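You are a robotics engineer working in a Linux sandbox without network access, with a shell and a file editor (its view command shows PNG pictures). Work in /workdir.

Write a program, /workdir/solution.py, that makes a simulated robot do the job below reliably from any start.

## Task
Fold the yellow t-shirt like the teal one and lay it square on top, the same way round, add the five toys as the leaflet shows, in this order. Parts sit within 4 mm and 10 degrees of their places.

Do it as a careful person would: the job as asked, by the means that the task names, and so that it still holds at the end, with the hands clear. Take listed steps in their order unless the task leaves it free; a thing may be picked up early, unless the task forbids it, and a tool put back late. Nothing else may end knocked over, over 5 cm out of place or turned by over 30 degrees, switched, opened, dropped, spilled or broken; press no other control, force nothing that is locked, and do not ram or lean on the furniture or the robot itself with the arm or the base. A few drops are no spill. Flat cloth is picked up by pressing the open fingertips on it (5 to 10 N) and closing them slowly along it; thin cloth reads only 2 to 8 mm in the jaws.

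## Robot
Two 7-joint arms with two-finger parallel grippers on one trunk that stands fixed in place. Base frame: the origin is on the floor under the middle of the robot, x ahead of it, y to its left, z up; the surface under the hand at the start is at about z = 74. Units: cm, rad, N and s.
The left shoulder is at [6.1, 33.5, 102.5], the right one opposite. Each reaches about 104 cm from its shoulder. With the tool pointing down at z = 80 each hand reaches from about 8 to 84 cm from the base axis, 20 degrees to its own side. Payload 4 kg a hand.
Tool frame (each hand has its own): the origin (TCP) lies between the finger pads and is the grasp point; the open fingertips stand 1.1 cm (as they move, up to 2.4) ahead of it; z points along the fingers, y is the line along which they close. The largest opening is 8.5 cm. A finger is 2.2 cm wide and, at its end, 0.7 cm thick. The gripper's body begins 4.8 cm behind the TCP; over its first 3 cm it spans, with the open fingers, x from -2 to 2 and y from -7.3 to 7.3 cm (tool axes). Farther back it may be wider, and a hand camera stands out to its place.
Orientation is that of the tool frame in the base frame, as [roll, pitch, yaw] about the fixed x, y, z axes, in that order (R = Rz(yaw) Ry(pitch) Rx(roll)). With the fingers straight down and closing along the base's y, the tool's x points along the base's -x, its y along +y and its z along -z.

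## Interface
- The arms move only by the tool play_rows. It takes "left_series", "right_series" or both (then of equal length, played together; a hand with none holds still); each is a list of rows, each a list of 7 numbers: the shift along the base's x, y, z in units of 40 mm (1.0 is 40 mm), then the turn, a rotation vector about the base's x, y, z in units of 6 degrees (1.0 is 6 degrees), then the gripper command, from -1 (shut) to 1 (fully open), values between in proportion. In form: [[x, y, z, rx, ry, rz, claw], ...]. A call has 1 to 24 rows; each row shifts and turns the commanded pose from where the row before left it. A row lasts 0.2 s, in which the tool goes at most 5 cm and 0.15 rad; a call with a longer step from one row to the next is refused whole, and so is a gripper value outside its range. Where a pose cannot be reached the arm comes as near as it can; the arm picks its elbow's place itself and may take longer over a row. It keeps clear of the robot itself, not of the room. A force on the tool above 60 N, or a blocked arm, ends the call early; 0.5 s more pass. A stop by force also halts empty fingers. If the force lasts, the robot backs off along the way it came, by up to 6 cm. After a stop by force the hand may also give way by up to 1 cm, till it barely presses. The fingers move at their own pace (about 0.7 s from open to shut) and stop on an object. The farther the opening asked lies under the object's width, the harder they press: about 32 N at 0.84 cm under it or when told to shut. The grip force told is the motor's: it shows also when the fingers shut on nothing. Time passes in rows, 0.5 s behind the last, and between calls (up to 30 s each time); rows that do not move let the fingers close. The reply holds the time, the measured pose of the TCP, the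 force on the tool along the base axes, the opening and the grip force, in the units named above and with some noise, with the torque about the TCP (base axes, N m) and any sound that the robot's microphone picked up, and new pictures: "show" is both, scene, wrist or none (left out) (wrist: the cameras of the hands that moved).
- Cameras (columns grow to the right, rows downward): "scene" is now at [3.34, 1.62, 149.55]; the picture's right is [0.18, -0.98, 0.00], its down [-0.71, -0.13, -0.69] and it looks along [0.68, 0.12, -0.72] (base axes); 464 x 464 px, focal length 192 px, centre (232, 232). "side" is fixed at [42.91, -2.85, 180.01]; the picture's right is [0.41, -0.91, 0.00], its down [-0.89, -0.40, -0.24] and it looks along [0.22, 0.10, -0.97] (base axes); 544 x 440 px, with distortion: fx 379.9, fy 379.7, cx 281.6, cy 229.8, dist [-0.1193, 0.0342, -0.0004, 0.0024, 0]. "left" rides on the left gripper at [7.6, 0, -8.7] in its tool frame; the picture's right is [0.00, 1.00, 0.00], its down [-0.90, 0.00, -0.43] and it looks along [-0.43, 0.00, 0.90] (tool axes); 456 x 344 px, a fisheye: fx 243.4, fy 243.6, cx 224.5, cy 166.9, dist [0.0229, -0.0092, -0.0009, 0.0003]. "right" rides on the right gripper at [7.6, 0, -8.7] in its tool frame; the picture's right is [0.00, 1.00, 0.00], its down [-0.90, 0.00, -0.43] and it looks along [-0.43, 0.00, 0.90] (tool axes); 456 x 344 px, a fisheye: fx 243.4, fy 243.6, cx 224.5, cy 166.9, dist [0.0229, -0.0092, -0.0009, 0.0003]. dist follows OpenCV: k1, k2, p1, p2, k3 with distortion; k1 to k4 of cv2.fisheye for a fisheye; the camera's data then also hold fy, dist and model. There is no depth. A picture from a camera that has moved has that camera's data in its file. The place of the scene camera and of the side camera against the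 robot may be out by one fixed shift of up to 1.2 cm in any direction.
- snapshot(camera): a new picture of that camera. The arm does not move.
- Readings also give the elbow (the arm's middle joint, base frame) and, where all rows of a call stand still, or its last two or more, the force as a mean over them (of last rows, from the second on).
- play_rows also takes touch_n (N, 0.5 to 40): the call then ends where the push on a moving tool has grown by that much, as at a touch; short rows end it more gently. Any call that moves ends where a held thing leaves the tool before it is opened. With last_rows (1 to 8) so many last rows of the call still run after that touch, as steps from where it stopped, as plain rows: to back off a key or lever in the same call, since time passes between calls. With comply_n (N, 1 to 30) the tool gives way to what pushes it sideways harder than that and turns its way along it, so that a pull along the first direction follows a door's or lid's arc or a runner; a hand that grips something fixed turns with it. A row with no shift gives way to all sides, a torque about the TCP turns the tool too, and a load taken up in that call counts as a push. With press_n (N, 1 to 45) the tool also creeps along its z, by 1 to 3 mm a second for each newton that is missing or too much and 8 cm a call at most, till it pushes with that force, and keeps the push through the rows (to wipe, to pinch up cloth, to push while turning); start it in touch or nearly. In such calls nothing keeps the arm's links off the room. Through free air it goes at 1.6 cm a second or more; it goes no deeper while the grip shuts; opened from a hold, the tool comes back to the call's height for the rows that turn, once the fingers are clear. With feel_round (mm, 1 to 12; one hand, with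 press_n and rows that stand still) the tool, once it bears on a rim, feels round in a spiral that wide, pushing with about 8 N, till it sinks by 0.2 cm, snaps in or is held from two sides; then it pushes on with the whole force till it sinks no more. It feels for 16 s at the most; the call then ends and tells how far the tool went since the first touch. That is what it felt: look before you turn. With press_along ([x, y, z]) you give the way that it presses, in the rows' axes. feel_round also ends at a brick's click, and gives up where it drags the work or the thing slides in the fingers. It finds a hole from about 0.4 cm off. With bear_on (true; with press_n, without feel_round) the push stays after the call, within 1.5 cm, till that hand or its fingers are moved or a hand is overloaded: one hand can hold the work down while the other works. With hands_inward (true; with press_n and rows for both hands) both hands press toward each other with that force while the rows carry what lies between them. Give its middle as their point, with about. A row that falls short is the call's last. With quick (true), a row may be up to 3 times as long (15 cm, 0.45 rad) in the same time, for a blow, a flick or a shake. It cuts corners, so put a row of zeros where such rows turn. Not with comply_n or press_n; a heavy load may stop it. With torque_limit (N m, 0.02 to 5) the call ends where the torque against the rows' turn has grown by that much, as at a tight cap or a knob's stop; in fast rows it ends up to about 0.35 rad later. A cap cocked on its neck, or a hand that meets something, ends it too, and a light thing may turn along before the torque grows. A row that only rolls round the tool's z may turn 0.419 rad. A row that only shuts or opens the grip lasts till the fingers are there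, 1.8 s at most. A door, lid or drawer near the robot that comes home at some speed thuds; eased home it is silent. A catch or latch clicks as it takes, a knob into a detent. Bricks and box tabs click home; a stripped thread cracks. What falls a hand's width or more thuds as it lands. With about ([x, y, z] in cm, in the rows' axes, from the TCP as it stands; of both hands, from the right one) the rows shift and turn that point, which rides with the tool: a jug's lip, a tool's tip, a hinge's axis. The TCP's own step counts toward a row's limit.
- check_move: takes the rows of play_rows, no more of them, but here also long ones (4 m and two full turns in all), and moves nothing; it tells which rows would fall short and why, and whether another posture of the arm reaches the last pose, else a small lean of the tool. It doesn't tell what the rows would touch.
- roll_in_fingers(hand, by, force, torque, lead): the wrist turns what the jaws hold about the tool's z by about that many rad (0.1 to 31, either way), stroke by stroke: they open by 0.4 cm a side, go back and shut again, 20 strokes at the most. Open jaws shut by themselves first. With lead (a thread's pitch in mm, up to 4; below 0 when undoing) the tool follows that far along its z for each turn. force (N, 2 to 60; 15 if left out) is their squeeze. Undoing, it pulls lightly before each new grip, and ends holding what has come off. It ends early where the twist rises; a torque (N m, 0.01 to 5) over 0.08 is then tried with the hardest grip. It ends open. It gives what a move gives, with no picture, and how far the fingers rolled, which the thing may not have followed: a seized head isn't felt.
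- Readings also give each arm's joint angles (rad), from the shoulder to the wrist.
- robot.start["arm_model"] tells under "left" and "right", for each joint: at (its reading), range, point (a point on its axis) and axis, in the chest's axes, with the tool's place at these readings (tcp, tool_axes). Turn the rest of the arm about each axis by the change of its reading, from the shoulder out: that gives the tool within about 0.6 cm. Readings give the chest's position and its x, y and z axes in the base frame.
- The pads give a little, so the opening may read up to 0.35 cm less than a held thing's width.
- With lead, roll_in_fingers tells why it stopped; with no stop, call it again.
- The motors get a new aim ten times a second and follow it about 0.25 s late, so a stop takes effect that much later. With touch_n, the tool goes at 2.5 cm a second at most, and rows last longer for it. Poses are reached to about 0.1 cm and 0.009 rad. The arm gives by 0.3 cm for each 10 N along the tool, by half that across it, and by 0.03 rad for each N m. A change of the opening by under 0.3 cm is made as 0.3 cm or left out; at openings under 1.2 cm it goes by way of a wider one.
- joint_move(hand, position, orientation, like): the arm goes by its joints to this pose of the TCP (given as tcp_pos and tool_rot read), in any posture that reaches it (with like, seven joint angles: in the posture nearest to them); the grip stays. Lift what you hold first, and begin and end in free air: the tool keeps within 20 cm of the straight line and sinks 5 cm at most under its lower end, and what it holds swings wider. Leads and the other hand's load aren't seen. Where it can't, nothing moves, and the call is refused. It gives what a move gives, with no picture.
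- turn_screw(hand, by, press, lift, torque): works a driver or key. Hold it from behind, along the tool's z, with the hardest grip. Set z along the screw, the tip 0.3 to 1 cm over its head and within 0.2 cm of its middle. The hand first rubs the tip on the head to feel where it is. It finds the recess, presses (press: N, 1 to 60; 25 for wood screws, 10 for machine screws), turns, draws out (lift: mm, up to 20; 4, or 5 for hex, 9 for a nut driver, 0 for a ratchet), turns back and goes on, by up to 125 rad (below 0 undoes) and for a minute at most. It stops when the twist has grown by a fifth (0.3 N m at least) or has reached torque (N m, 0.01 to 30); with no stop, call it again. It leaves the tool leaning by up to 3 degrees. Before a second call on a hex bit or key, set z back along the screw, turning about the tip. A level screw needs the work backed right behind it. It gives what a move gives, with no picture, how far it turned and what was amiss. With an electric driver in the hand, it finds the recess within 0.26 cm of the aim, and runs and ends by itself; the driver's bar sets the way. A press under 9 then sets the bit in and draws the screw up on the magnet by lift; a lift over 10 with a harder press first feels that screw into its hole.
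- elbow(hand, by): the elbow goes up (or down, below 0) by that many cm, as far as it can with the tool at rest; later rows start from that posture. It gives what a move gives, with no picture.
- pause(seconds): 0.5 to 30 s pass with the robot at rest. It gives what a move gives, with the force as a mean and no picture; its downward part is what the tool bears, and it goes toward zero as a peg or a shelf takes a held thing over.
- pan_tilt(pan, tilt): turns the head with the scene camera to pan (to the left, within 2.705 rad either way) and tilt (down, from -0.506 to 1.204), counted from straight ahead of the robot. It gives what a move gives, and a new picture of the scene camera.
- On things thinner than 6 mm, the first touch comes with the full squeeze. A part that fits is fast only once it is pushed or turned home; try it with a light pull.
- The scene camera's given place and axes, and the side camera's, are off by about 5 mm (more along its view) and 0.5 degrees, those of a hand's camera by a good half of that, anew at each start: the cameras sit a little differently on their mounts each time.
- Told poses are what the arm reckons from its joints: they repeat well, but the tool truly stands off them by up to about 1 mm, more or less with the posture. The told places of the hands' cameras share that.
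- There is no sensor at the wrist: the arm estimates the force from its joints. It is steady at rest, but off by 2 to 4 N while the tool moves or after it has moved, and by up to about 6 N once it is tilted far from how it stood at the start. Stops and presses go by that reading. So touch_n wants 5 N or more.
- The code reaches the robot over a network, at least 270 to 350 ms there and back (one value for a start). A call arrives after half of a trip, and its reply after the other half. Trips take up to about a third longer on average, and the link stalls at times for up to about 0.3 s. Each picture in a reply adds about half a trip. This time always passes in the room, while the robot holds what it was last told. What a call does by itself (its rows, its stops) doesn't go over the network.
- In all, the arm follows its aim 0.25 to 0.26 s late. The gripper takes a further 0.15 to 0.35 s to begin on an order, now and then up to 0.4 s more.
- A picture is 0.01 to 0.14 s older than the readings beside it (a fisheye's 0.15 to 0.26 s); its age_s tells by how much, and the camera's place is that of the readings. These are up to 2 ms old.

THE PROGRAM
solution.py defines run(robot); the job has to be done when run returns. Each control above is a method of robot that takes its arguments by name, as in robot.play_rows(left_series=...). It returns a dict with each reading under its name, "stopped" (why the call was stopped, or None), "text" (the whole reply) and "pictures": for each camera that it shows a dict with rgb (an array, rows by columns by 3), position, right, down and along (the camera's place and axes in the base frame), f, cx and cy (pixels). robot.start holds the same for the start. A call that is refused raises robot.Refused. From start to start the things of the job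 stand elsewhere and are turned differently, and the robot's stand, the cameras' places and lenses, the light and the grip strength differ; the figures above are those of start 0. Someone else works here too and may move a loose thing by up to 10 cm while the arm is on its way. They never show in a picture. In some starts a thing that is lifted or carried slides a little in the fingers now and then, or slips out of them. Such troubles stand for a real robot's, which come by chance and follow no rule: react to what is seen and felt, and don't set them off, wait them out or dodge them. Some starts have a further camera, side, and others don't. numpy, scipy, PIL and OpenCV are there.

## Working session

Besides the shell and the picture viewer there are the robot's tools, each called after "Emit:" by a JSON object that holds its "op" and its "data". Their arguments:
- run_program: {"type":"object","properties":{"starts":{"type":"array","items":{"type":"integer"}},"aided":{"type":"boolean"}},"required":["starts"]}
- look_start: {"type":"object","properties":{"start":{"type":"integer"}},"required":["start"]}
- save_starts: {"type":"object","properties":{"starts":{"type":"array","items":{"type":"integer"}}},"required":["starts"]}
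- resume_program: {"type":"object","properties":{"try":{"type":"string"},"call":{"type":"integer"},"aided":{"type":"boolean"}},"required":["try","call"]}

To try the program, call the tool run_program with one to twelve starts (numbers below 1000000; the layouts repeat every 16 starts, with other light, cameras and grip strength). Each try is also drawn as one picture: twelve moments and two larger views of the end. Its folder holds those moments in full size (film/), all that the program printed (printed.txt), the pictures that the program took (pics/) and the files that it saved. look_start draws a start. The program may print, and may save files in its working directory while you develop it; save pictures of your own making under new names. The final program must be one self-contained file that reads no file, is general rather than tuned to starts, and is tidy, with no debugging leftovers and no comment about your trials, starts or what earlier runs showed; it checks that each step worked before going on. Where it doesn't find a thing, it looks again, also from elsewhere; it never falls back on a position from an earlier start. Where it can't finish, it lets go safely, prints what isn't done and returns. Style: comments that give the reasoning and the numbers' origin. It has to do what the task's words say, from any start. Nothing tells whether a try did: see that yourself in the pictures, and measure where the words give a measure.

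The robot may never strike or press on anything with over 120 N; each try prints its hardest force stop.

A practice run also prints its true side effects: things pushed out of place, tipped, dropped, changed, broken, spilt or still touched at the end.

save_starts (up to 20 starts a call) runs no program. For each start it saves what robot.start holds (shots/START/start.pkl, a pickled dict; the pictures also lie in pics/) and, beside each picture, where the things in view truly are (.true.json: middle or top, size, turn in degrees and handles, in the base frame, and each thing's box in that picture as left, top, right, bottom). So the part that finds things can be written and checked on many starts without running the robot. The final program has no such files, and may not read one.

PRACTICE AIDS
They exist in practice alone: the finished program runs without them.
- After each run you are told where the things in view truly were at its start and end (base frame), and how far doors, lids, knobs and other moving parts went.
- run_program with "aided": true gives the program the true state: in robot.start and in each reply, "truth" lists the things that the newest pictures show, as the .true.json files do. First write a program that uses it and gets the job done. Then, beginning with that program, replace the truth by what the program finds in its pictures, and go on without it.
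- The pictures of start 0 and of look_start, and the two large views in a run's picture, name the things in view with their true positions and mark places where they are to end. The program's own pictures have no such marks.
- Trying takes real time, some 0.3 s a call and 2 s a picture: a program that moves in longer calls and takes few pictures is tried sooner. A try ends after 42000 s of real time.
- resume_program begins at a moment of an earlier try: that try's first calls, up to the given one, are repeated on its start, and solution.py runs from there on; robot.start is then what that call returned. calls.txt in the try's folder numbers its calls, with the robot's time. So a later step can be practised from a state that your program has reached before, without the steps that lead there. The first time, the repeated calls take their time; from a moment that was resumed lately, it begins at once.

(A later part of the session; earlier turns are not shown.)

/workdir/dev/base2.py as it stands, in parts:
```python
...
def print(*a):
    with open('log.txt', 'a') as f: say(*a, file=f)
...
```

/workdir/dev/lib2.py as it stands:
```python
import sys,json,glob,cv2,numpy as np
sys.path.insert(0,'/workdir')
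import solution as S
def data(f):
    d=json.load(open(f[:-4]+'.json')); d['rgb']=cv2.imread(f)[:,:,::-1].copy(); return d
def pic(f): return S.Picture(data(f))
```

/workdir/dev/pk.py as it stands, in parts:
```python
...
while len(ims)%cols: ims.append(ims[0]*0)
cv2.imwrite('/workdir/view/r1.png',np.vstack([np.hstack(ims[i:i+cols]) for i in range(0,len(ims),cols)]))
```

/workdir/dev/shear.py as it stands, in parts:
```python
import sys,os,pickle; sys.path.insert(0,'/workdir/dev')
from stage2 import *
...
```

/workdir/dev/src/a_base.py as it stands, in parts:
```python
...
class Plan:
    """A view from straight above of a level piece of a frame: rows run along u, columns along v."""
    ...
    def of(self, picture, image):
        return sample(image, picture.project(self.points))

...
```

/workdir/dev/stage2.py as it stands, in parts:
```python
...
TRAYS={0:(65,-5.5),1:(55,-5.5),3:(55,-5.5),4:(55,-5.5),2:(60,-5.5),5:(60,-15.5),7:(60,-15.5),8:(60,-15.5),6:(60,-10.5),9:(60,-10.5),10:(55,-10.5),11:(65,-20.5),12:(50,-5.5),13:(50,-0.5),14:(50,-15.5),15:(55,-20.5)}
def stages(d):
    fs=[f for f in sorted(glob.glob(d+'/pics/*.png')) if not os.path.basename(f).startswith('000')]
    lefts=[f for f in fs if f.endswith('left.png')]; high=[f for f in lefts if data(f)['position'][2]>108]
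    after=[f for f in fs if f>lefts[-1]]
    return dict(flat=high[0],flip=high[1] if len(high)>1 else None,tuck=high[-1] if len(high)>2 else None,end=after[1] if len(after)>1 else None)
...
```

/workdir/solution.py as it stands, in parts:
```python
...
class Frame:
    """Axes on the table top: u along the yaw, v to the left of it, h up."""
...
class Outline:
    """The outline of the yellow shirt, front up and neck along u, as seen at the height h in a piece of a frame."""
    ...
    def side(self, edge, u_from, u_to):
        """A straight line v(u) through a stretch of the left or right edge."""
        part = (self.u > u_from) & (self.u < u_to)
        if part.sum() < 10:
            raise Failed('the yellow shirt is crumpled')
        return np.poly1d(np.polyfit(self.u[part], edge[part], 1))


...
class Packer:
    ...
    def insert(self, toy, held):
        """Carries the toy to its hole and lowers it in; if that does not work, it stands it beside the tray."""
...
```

```bash
cd /workdir && cp dev/sol_030.py solution.py && python3 dev/shear.py 030 && python3 dev/stage2.py 030 end 5 && python3 - <<'EOF'
import sys; sys.path.insert(0,'/workdir/dev')
from stage2 import *
for d in sorted(glob.glob('/workdir/runs/030_*')):
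    n=int(d.split('start')[1]); t=TRAYS[n%16]; pile=S.Frame((t[0]-0.1,t[1]+3.2)); bench=S.Frame((max(pile.origin[0]-17,46.5),pile.origin[1]+21.5))
    st=stages(d); lefts=[f for f in sorted(glob.glob(d+'/pics/*left.png'))]
    laid=lefts[lefts.index(st['flip'])-1]
    o=S.Outline(pic(laid),bench,(20,52),(-6,22),0.7); s=S.Outline(pic(st['flip']),bench,(-10,52),(-10,42),0.7); f=s.side(s.right,3,36)
    out=[n,'held tip',np.interp(np.arange(11,17,.2),o.v,o.far).max().round(1),'neck',s.neck.round(1),'first',f([2,38]).round(1),'hem_u',np.interp(f(2)+16.4,s.v,s.near).round(1),np.interp(f(2)+2,s.v,s.near).round(1)]
    if st['end'] and len(open(d+'/calls.txt').readlines())>100:
        e=S.Outline(pic(st['end']),pile,(-20,20),(-18,18),4.5); sides=e.far,e.left,-e.near,-e.right
        b=np.array([x.max() for x in sides])-np.tile(S.PILE_SIZE/2,2)
        out+=['beyond',b.round(1),'collar',e.neck[1].round(1),'out',np.array([x.max()-np.percentile(x,70) for x in sides]).round(1)]
    print(*out)
EOF
```

```text
        f_righ  f_yaw  f_hem    yaw    off    wid  taper    hem   tips    cac   coff    len   Ecac  Eneck Eneck_     EL     ER  Enear   Emid    Ewn    Ewf     Eu   Erel
030  256    9.1   -3.5   -9.9   -2.4    0.3   16.2    0.5   -2.6    0.3   -0.4    0.2   42.6   -3.5   -0.6    9.3   -2.6   -4.9   -2.1    0.0   16.7   17.4  -12.0    0.1
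030  257    9.0   -2.7  -11.7   -2.6   -0.3   16.8   -0.1   -8.3   -6.7   -4.7    1.0   42.7   -3.1    1.0    8.6    1.7   -2.0    1.2    0.9   17.3   18.3  -11.4    0.0
030  258    9.5   -7.4  -18.3   -4.2    1.1   18.9   -2.2    9.7   21.9    8.1   -1.6   39.7    0.7   -1.8    8.7   -7.8   -0.8   -7.4   -1.1   20.4   18.4  -11.4   -0.6
030  259    8.7   -1.3   -7.6   -0.1   -0.9   16.7   -0.7   -3.9   -2.0   -1.6   -0.5   41.9    1.4    1.0   10.6    3.8   -2.0    2.1    0.2   17.8   19.4  -10.8    0.5
030  261    9.4   -3.1   -9.0   -0.8   -0.1   16.7    0.1   -6.1   -2.3   -1.9    0.3   42.6   -1.9    0.8    9.5    1.9   -3.7    0.3    1.1   16.2   17.7  -10.6   -0.2
030  263    8.7   -2.8   -8.7   -2.9   -0.3   16.5    0.6   -1.7   -1.3   -1.1   -0.0   41.9   -0.6    0.8    9.6    6.0   -1.8    1.5    0.1   16.1   18.3  -10.8    0.0
030  264    8.7   -1.1   -9.4    0.2   -0.0   17.0   -0.6   -5.4   -5.4   -3.0   -0.1   41.7   -3.6    0.2   10.1    1.4   -3.5    1.0   -0.3   16.7   18.1  -10.4    0.7
030  266   10.7   -2.9  -11.4    0.6   -0.5   16.6    0.4   -5.5   -6.9   -5.2    0.4   41.8   -4.1   -0.2    9.5    3.8   -6.6   -2.3   -0.0   16.8   19.7  -10.8    0.0
030  267    7.4   -3.7  -18.0   -6.2    0.5   16.7    0.3   -3.3   -3.2   -0.7    1.1   41.9   -0.8    1.4    9.6    2.9   -3.5   -1.2    0.6   17.0   18.8  -11.0    0.9
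mean        9.0   -3.2  -11.6   -2.0   -0.0   16.9   -0.2   -3.0   -0.6   -1.2    0.1   41.8   -1.7    0.3    9.5    1.2   -3.2   -0.8    0.2   17.2   18.5  -11.0    0.2
sd          0.8    1.7    3.7    2.1    0.6    0.7    0.8    4.9    8.3    3.6    0.8    0.9    1.9    1.0    0.6    3.9    1.7    2.8    0.6    1.2    0.7    0.5    0.4
Ecac      -0.40  -0.30  -0.24  -0.37   0.12   0.44  -0.50   0.56   0.55   0.62  -0.54  -0.51   1.00   0.04   0.23  -0.11   0.74  -0.10  -0.22   0.52   0.24   0.07  -0.06
Eneck     -0.54   0.69   0.33  -0.01  -0.57  -0.66   0.59  -0.74  -0.76  -0.66   0.73   0.68   0.04   1.00   0.41   0.83  -0.01   0.85   0.83  -0.65   0.17   0.43   0.62
Erel      -0.67   0.65   0.09  -0.02  -0.25  -0.48   0.34  -0.48  -0.59  -0.44   0.49   0.34  -0.06   0.62   0.63   0.51  -0.22   0.53   0.26  -0.42   0.21   0.33   1.00
256 held tip 41.8 neck [40.  7.] first [-0.1 -2.3] hem_u -1.2 -3.2 beyond [-0.3 -1.1  1.2  0.4] collar -0.6 out [1.1 0.2 0.4 0.4]
257 held tip 42.0 neck [40.3  7.4] first [-0.1 -1.7] hem_u -0.2 -3.0 beyond [-0.5  0.9  0.4 -1. ] collar 1.0 out [1.4 0.4 0.4 0.2]
258 held tip 36.4 neck [40.4  7.4] first [ 2.2 -2.3] hem_u 2.0 -2.4 beyond [-0.5  0.1  1.   2.4] collar -1.6 out [1.4 1.2 0.4 0.2]
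259 held tip 42.0 neck [40.5  7.6] first [-0.3 -1.1] hem_u -0.2 -2.0 beyond [ 0.9  1.1 -0.   0.2] collar 1.0 out [1.2 0.6 0.2 0.6]
260 held tip 41.6 neck [40.   7.6] first [ 0.6 -1.1] hem_u 0.2 -2.6
261 held tip 42.8 neck [41.2  7.8] first [ 0.3 -1.7] hem_u 0.4 -1.8 beyond [ 0.1  0.5 -0.6 -1.2] collar 1.0 out [1.2 0.4 0.  0.4]
263 held tip 42.0 neck [40.2  7.8] first [ 0.8 -1. ] hem_u -0.4 -2.4 beyond [-0.1  0.5 -0.2 -0.8] collar 0.8 out [1.2 0.8 0.2 0.2]
264 held tip 42.8 neck [40.8  7.6] first [-0.4 -1.1] hem_u -0.0 -2.2 beyond [ 0.5 -0.9 -0.6  0.2] collar 0.2 out [1.2 0.2 0.2 0.2]
266 held tip 41.4 neck [39.6  7.8] first [-1.3 -3.1] hem_u -0.1 -2.8 beyond [0.3 0.1 0.2 0.8] collar -0.4 out [1.4 0.4 0.6 0.4]
267 held tip 41.2 neck [39.5  5.8] first [ 0.4 -1.8] hem_u 0.4 -3.6 beyond [-0.3  0.7  0.2 -0.4] collar 1.4 out [1.  0.6 0.4 0.4]
268 held tip 38.2 neck [40.7  9. ] first [ 2.9 -0.5] hem_u 1.6 -2.2
269 held tip 42.4 neck [40.8  7.4] first [ 0.5 -1.2] hem_u -0.8 -3.2
```

View /workdir/view/end.png

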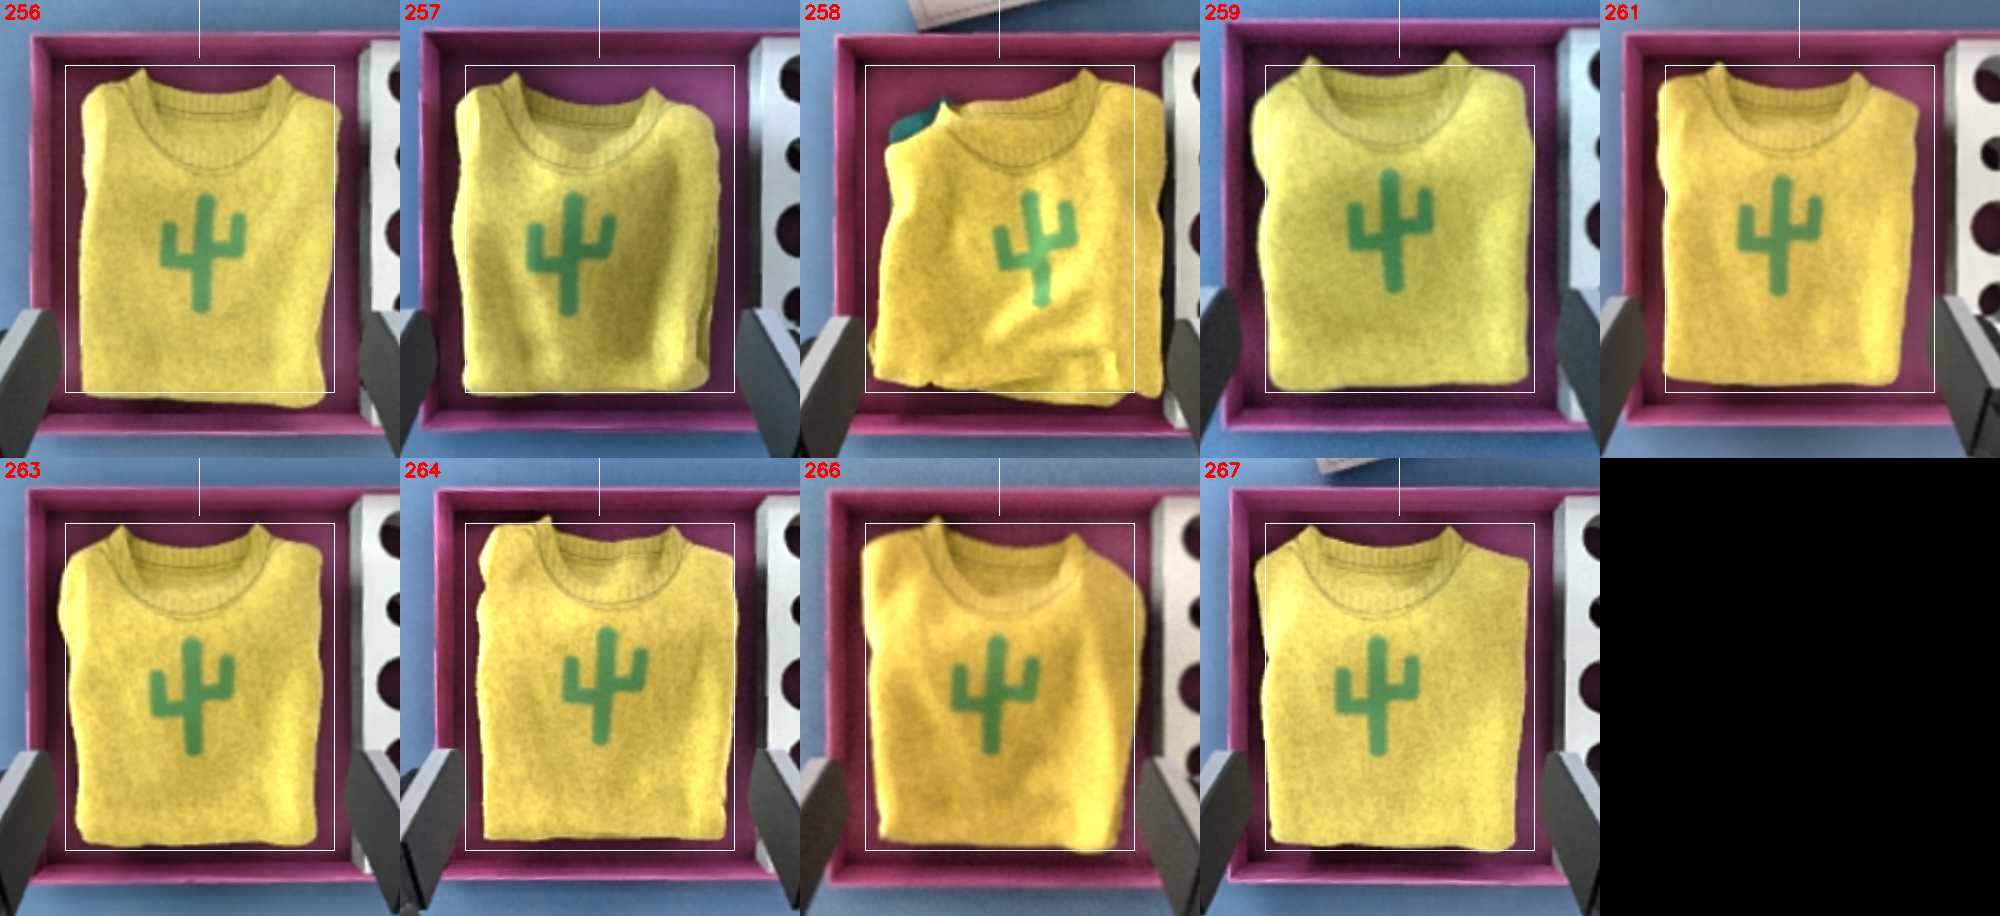

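```bash
cd /workdir && cat > /tmp/v30.py <<'EOF'
import sys; sys.path.insert(0,'/workdir/dev')
from stage2 import *
def ortho(p,bench,tag):
    plan=S.Plan(bench,(-6,50),(-8,34),0.7,0.125)
    im=np.uint8(np.clip(plan.of(p,p.rgb)/np.percentile(p.rgb,97)*235,0,255))[::-1,::-1,::-1].copy()
    for u in range(0,50,5): cv2.putText(im,str(u),(2,int((50-u)*8)+4),0,0.4,(0,0,255))
    for v in range(-5,34,5): cv2.putText(im,str(v),(int((34-v)*8)-6,12),0,0.4,(0,0,255))
    cv2.putText(im,tag,(40,440),0,0.5,(0,0,255),1); return im
ims=[]
for spec in sys.argv[2:]:
    run,n,k=spec.split(':'); n=int(n); d=f'/workdir/runs/{run}_start{n}'
    t=TRAYS[n%16]; pile=S.Frame((t[0]-0.1,t[1]+3.2)); bench=S.Frame((max(pile.origin[0]-17,46.5),pile.origin[1]+21.5))
    st=stages(d); lefts=[f for f in sorted(glob.glob(d+'/pics/*left.png'))]
    f=lefts[lefts.index(st['flip'])-1] if k=='laid' else st[k]
    ims.append(ortho(pic(f),bench,spec))
c=int(sys.argv[1])
while len(ims)%c: ims.append(ims[0]*0)
cv2.imwrite('/workdir/view/r1.png',np.vstack([np.hstack(ims[i:i+c]) for i in range(0,len(ims),c)]))
EOF
python3 /tmp/v30.py 6 030:258:laid 030:258:flip 030:258:tuck 030:268:laid 030:268:flip 030:267:flip 030:256:laid 030:256:flip 030:257:flip 030:266:flip 030:260:flip 030:264:flip; ls runs/030_start268/film
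```

```text
00_0s.png
01_8s.png
02_24s.png
03_29s.png
04_40s.png
05_46s.png
06_59s.png
07_65s.png
08_85s.png
09_91s.png
10_102s.png
11_102s.png
```

View /workdir/view/r1.png

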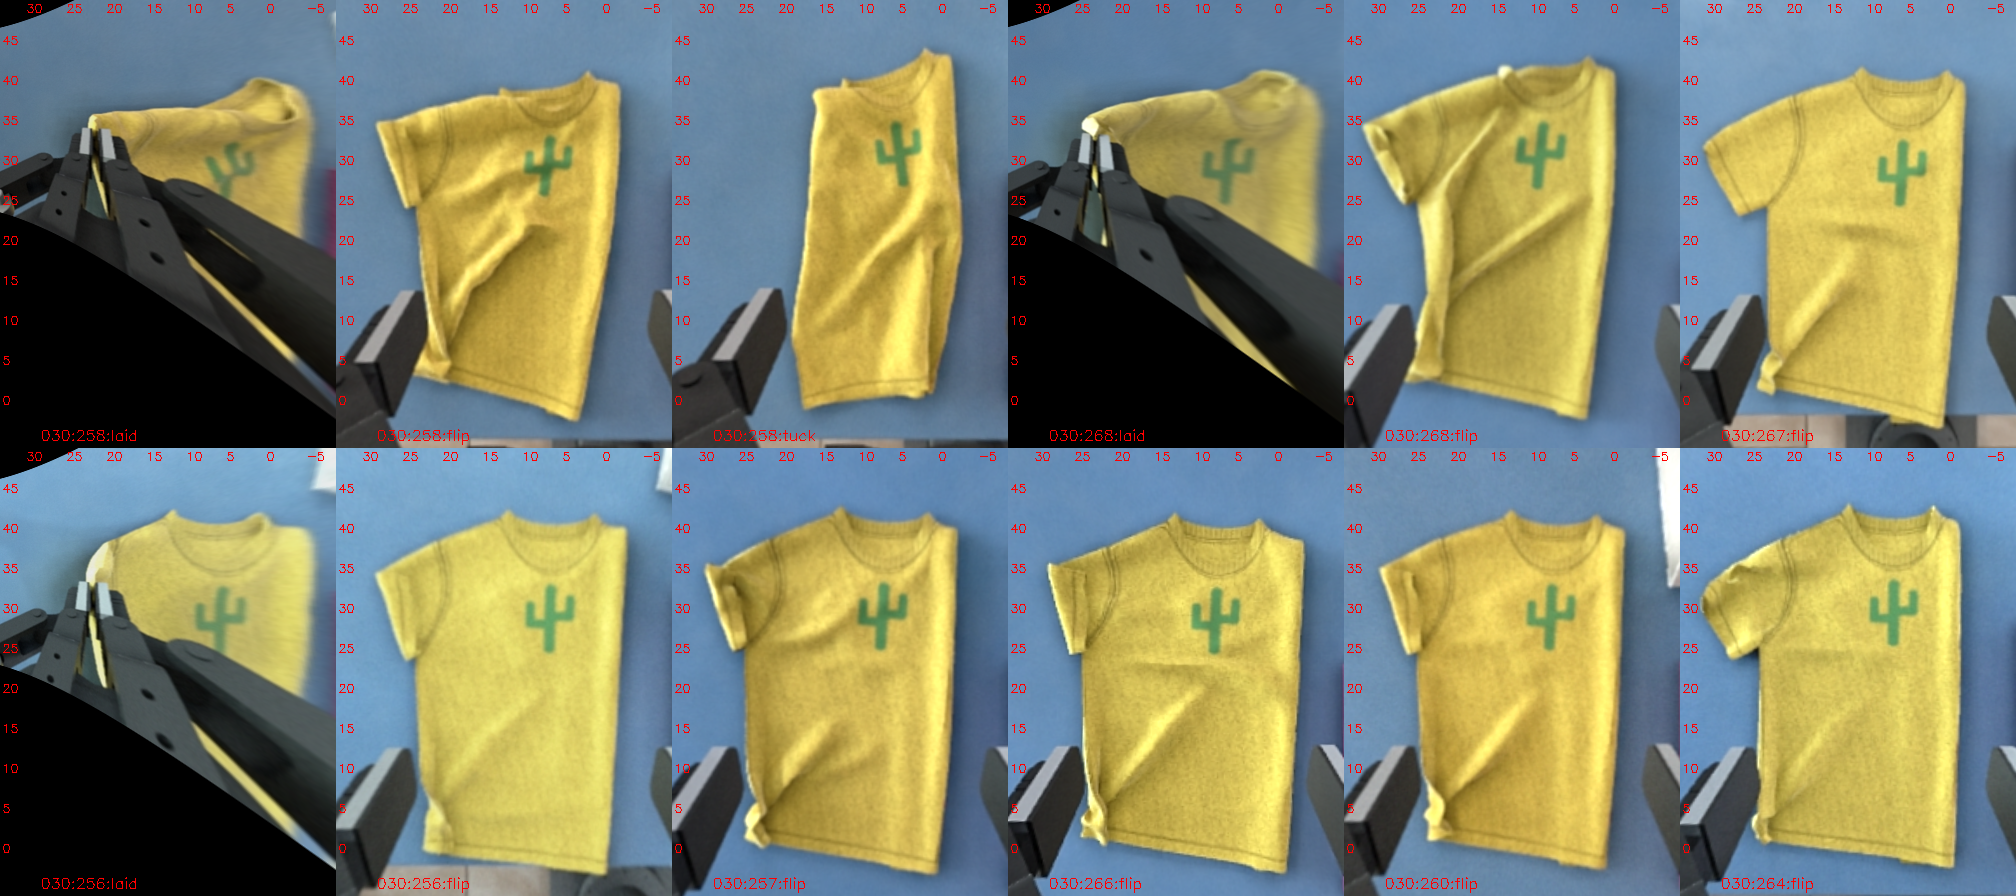

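View /workdir/runs/030_start268/film.png

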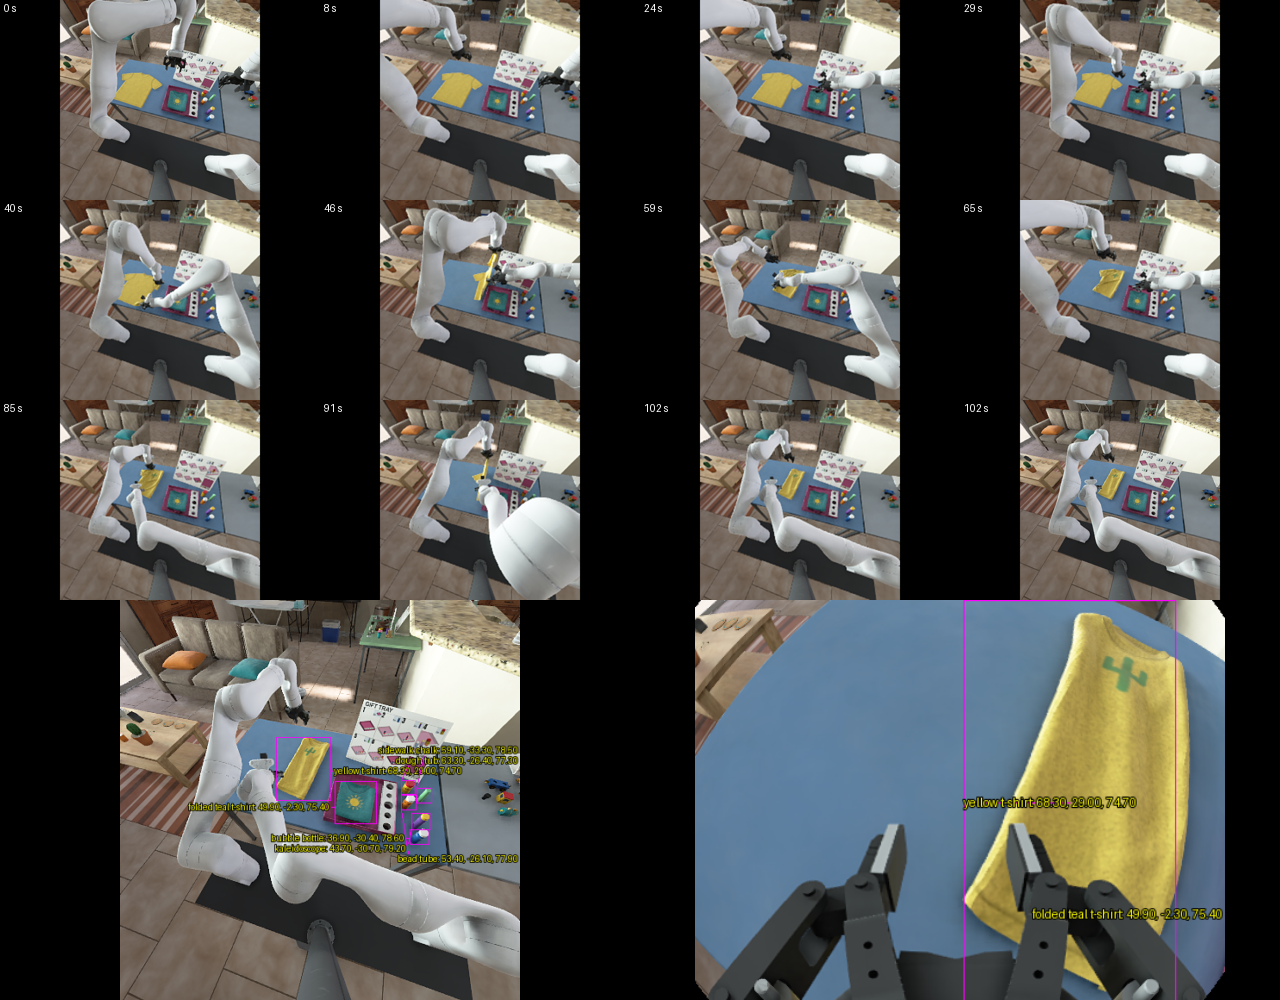

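```bash
cd /workdir; wc -l dev/src/*.py; cat dev/src/a_base.py
```

```text
  293 dev/src/a_base.py
  109 dev/src/b_seecloth.py
  318 dev/src/c_fold.py
  188 dev/src/d_seetoys.py
  369 dev/src/e_toys.py
   31 dev/src/f_run.py
   14 dev/src/z_dev.py
 1322 total
"""Fold the yellow t-shirt onto the teal one in the gift tray, then seat the five toys in the tray's block.

Lengths are cm and angles degrees, in the base frame. Sizes of things were measured on the things themselves;
where they lie is always taken from pictures.
"""
from collections import namedtuple
from itertools import product

import cv2
import numpy as np
from scipy import ndimage, optimize
from scipy.spatial.transform import Rotation

TABLE = 74.0
UP = np.array([0.0, 0.0, 1.0])
HANDS = ('left', 'right')


class Failed(Exception):
    """A step did not work and cannot be made good."""


# ---------------------------------------------------------------- geometry

def turned(axis, degrees):
    return Rotation.from_euler(axis, degrees, degrees=True).as_matrix()


def tool(heading, lean):
    """Fingers down, hand camera on the side of the heading, fingertips leaning towards the heading."""
    return turned('z', heading) @ turned('y', -lean) @ np.diag([1.0, -1.0, -1.0])


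def unit(vector):
    return vector / (np.linalg.norm(vector, axis=-1, keepdims=True) + 1e-9)


class Frame:
    """Axes on the table top: u along the yaw, v to the left of it, h up."""

    def __init__(self, origin, yaw=0.0):
        self.origin = np.array([origin[0], origin[1], TABLE])
        self.yaw = float(yaw)
        self.axes = turned('z', yaw)

    def __call__(self, u, v, h=0.0):
        return self.origin + np.stack(np.broadcast_arrays(u, v, h), axis=-1) @ self.axes.T

    def local(self, point):
        return (np.asarray(point) - self.origin) @ self.axes


# ---------------------------------------------------------------- cameras

class Picture:
    """A picture with the model of the camera that took it."""

    def __init__(self, data):
        self.rgb = np.float32(data['rgb']) / 255
        self.hsv = cv2.cvtColor(cv2.GaussianBlur(self.rgb, (0, 0), 0.7), cv2.COLOR_RGB2HSV)
        self.axes = np.array([data['right'], data['down'], data['along']], float).T
        self.position = np.array(data['position'], float)
        self.focal = np.array([data['f'], data.get('fy', data['f'])])
        self.centre = np.array([data['cx'], data['cy']]) - 0.5      # array indices count from a pixel's middle
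        self.fisheye = data['dist'] if data.get('model') == 'fisheye' else None

    def bent(self, angle):
        """Distance from the picture's centre, in focal lengths, of a ray at this angle to the optical axis."""
        if self.fisheye is None:
            return np.tan(np.minimum(angle, 1.5))
        return angle * (1 + sum(k * np.minimum(angle, 1.4) ** (2 * i + 2) for i, k in enumerate(self.fisheye)))

    def project(self, points):
        seen = (np.asarray(points) - self.position) @ self.axes
        across = np.linalg.norm(seen[..., :2], axis=-1, keepdims=True) + 1e-9
        return self.centre + self.focal * seen[..., :2] / across * self.bent(np.arctan2(across, seen[..., 2:]))

    def meet(self, pixel, z):
        """Where the ray of a pixel meets the level z."""
        offset = (np.asarray(pixel, float) - self.centre) / self.focal
        angles = np.linspace(0, 1.4, 200)
        angle = np.interp(np.linalg.norm(offset), self.bent(angles), angles)
        ray = self.axes @ np.append(unit(offset) * np.sin(angle), np.cos(angle))
        return self.position + ray * (z - self.position[2]) / min(ray[2], -0.05)

    def colour(self, name):
        """Per pixel, from 0 to 1: how surely it has this colour."""
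        hue, spread, least, most, darkest = COLOURS[name]
        h, s, v = cv2.split(self.hsv)
        if name == 'blue':      # the bottle has the table's hue, but a third more saturation or over
            least *= np.median(np.append(s[self.colour('table') > 0.5], 0.4))
        off = np.abs((h - hue + 180) % 360 - 180)
        ramps = ((spread - off) / 6, (s - least) / 0.1, (most - s) / 0.1, (v - darkest) / 0.08)
        return np.clip(np.min(ramps, axis=0) + 0.5, 0, 1)


# Hue, its spread, least and most saturation, least brightness. Light changes brightness a lot but hue by under
# 10 degrees, so the bounds lie midway between neighbouring colours.
COLOURS = {
    'yellow': (52, 14, 0.30, 2.0, 0.15),
    'orange': (26, 12, 0.55, 2.0, 0.15),
    'red': (358, 12, 0.58, 2.0, 0.20),
    'pink': (326, 21, 0.30, 2.0, 0.08),
    'purple': (264, 22, 0.30, 2.0, 0.12),
    'blue': (213, 16, 1.33, 2.0, 0.15),
    'table': (214, 22, 0.27, 0.68, 0.10),
    'teal': (180, 17, 0.30, 2.0, 0.15),
    'green': (122, 38, 0.22, 2.0, 0.20),
    'white': (0, 360, -1.0, 0.24, 0.40),
}


def sample(image, pixels):
    """The image between its pixels; 0 outside it."""
    pixels = np.float32(pixels)
    flat = pixels.reshape(-1, pixels.shape[-2], 2)
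    values = cv2.remap(image, flat[..., 0], flat[..., 1], cv2.INTER_LINEAR)
    return values.reshape(pixels.shape[:-1] + image.shape[2:])


class Plan:
    """A view from straight above of a level piece of a frame: rows run along u, columns along v."""

    def __init__(self, frame, u_range, v_range, h, cell):
        self.frame, self.cell = frame, cell
        self.u, self.v = np.arange(*u_range, cell), np.arange(*v_range, cell)
        self.points = frame(self.u[:, None], self.v[None, :], h)

    def of(self, picture, image):
        return sample(image, picture.project(self.points))

    def evidence(self, pictures, pro, contra):
        """From +1 (shows a colour of pro) to -1 (one of contra); 0 where hidden by something else or out of view."""
        total = sum(self.of(p, sum(map(p.colour, pro)) - sum(map(p.colour, contra))) for p in pictures)
        return np.clip(total, -1, 1)

    def fit(self, evidence, outline, yaws):
        """The frame in which an outline covers the most evidence, and the mean evidence under it (1 at best)."""
        size = int(np.linalg.norm(outline, axis=1).max() / self.cell) + 2

        def stencil(yaw):
            corners = outline @ turned('z', yaw)[:2, :2].T / self.cell + size
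            mask = np.zeros((2 * size + 1, 2 * size + 1), np.float32)
            return cv2.fillPoly(mask, [np.int32(corners[:, ::-1] * 16)], 1.0, shift=4)

        def best_place(yaw):
            score = cv2.filter2D(evidence, -1, stencil(yaw), borderType=cv2.BORDER_CONSTANT)
            return score.max(), *np.unravel_index(score.argmax(), score.shape), yaw

        inside = np.argwhere(stencil(0) > 0) - size
        smooth = cv2.GaussianBlur(evidence, (0, 0), 1.0)

        def mean_under(pose, image=smooth):
            cells = inside @ turned('z', pose[2])[:2, :2].T + pose[:2]
            return ndimage.map_coordinates(image, cells.T, order=1).mean()

        start = np.array(max(map(best_place, yaws))[1:], float)
        simplex = np.vstack([start, start + np.eye(3)])
        row, column, yaw = pose = optimize.minimize(lambda pose: -mean_under(pose), start, method='Nelder-Mead',
                                                    options={'initial_simplex': simplex, 'xatol': 0.05}).x
        origin = self.frame(self.u[0] + row * self.cell, self.v[0] + column * self.cell)
        return Frame(origin, self.frame.yaw + yaw), mean_under(pose, evidence)


def mirrored(left_half):
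    """A closed outline from the (u, v) corners of its left half."""
    half = np.array(left_half, float)
    return np.vstack([half, half[::-1] * [1, -1]])


def largest_patch(mask):
    labels, count = ndimage.label(mask)
    if count == 0:
        return mask
    return ndimage.binary_fill_holes(labels == 1 + np.bincount(labels.ravel())[1:].argmax())


# ---------------------------------------------------------------- arms

Goal = namedtuple('Goal', 'at turn gap', defaults=(None, None, None))      # place, orientation, opening; None keeps it

OPEN = 8.5
SHOULDERS = {'left': np.array([6.1, 33.5, 102.5]), 'right': np.array([6.1, -33.5, 102.5])}
WRIST = np.array([0, 0, -31.0])         # in the tool frame, from the arm model
WRIST_REACH = 71.0                      # the stretched arm spans 73.5
WRIST_NEAREST = 26.5                    # the elbow's end stop keeps the wrist 24 from the shoulder
POSTURE = {'left': [0.1, 0.5, 0.0, 1.5, 0.0, 0.8, -0.1], 'right': [-0.3, 0.5, -0.7, 1.8, 0.1, 0.5, 0.2]}   # elbows up
CAMERA = np.array([7.6, 0, -8.7])
CAMERA_AXIS = unit(np.array([-0.43, 0, 0.90]))
TCP = np.zeros(3)
FINGERTIP = np.array([-1.1, 0, 2.4])    # the corner of the shut fingers that a leaning tool holds cloth with


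def wrist_distance(hand, at, turn, point=FINGERTIP):
    return np.linalg.norm(at + turn @ (WRIST - point) - SHOULDERS[hand])


def least_lean(hand, at, heading, lean, point=FINGERTIP):
    """Leaning brings the wrist nearer to the shoulder: the least lean, from this one on, that reaches the place."""
    for lean in range(int(lean), 80):
        if wrist_distance(hand, at, tool(heading, lean), point) < WRIST_REACH:
            break
    return lean


class Arms:
    """Moves in straight legs. A leg is a dict of a Goal per hand, which places self.point of that tool."""

    def __init__(self, robot):
        self.robot, self.now = robot, robot.start
        self.point = FINGERTIP
        self.gap = {hand: self.opening(hand) for hand in HANDS}

    def turn(self, hand):
        return Rotation.from_euler('xyz', self.now[hand + '_tool_rot']).as_matrix()

    def at(self, hand):
        return np.array(self.now[hand + '_tcp_pos']) + self.turn(hand) @ self.point

    def opening(self, hand):
        return self.now[hand + '_opening']

    def rows(self, legs, step, swing):
        """The rows of play_rows for each hand that moves, and where each hand ends."""
        hands = [hand for hand in HANDS if any(hand in leg for leg in legs)]
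        here = {hand: Goal(self.at(hand), self.turn(hand), self.gap[hand]) for hand in hands}
        rows = {hand: [] for hand in hands}
        for leg in legs:
            there = {hand: Goal(*(old if new is None else new for old, new in zip(here[hand], leg.get(hand, Goal()))))
                     for hand in hands}
            spin = {hand: Rotation.from_matrix(there[hand].turn @ here[hand].turn.T).as_rotvec() for hand in hands}
            count = int(np.ceil(max(leg.get('rows', 1),
                                    *(np.linalg.norm(there[hand].at - here[hand].at) / step for hand in hands),
                                    *(np.linalg.norm(spin[hand]) / swing for hand in hands))))
            for hand in hands:
                a, b, parts = here[hand], there[hand], np.linspace(0, 1, count + 1)
                tcp = [a.at + (b.at - a.at) * f - Rotation.from_rotvec(spin[hand] * f).apply(a.turn @ self.point)
                       for f in parts]
                for shift, f in zip(np.diff(tcp, axis=0), parts[1:]):
                    claw = np.clip((a.gap + (b.gap - a.gap) * f) / 4.26 - 1, -1, 1)
                    rows[hand].append([*map(float, shift / 4), *map(float, np.degrees(spin[hand]) / count / 6), float(claw)])
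            here = there
        return rows, here

    def can(self, *legs):
        rows, _ = self.rows(legs, step=15, swing=0.6)
        return 'every row is in reach' in self.robot.check_move(**{h + '_series': r for h, r in rows.items()})['text']

    def attempt(self, *legs, step=3.5, **options):
        """Plays the legs, step cm a row at most. True if no call was stopped and the hands arrived."""
        rows, ends = self.rows(legs, step, swing=0.13)
        for first in range(0, max(map(len, rows.values())), 24):
            series = {hand + '_series': rows[hand][first:first + 24] for hand in rows}
            self.now = self.robot.play_rows(**series, show='none', **options)
            joints(self.now, series)  # DEV
            self.gap.update({hand: (series[hand + '_series'][-1][6] + 1) * 4.26 for hand in rows})
            if self.now['stopped']:
                log('  stopped', self.now['stopped'])  # DEV
                return False
        # A press leaves the commanded pose up to 1 cm under the true one, hence the wide margin.
        return all(np.linalg.norm(self.at(hand) - ends[hand].at) < 1.6
                   and Rotation.from_matrix(self.turn(hand) @ ends[hand].turn.T).magnitude() < 0.1 for hand in rows)

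    def move(self, *legs, **options):
        if not self.attempt(*legs, **options):
            log('  short', [l for l in self.now['text'].split('\n') if 'row' in l], [{h: np.round(g.at, 1) for h, g in l.items() if h != 'rows' and g.at is not None} for l in legs])  # DEV
            raise Failed(f"a move fell short ({self.now['stopped'] or 'out of reach'})")

    def swing(self, hand, goal):
        """By the joints, which also brings the arm back into its easy posture; straight if that finds no way."""
        try:
            self.now = self.robot.joint_move(hand=hand, position=(goal.at - goal.turn @ self.point).tolist(), like=POSTURE[hand],
                                             orientation=Rotation.from_matrix(goal.turn).as_euler('xyz').tolist())
            joints(self.now, {hand + '_series': []})  # DEV
        except self.robot.Refused:
            log('  swing refused')  # DEV
            self.move({hand: goal})

    def viewpoint(self, hand, target, distance, heading=0.0, lean=25):
        """The hand's camera aimed at a target. At a lean of 25 it looks straight down; open fingers hide least."""
        for extra in range(20):     # near the robot, the elbow only bends enough if the hand keeps farther off
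            sight = CAMERA + (distance + extra) * CAMERA_AXIS
            turn = tool(heading, least_lean(hand, target, heading, lean, sight))
            if wrist_distance(hand, target, turn, sight) > WRIST_NEAREST:
                break
        return Goal(target + turn @ (self.point - sight), turn, OPEN)

    def picture(self, camera, tag=''):  # DEV
        reply = self.robot.snapshot(camera=camera)  # DEV
        keep({**reply, 'now': self.now}, camera, tag)  # DEV
        return Picture(reply['pictures'][camera])  # DEV
    #FINAL def picture(self, camera):
    #FINAL     return Picture(self.robot.snapshot(camera=camera)['pictures'][camera])
```

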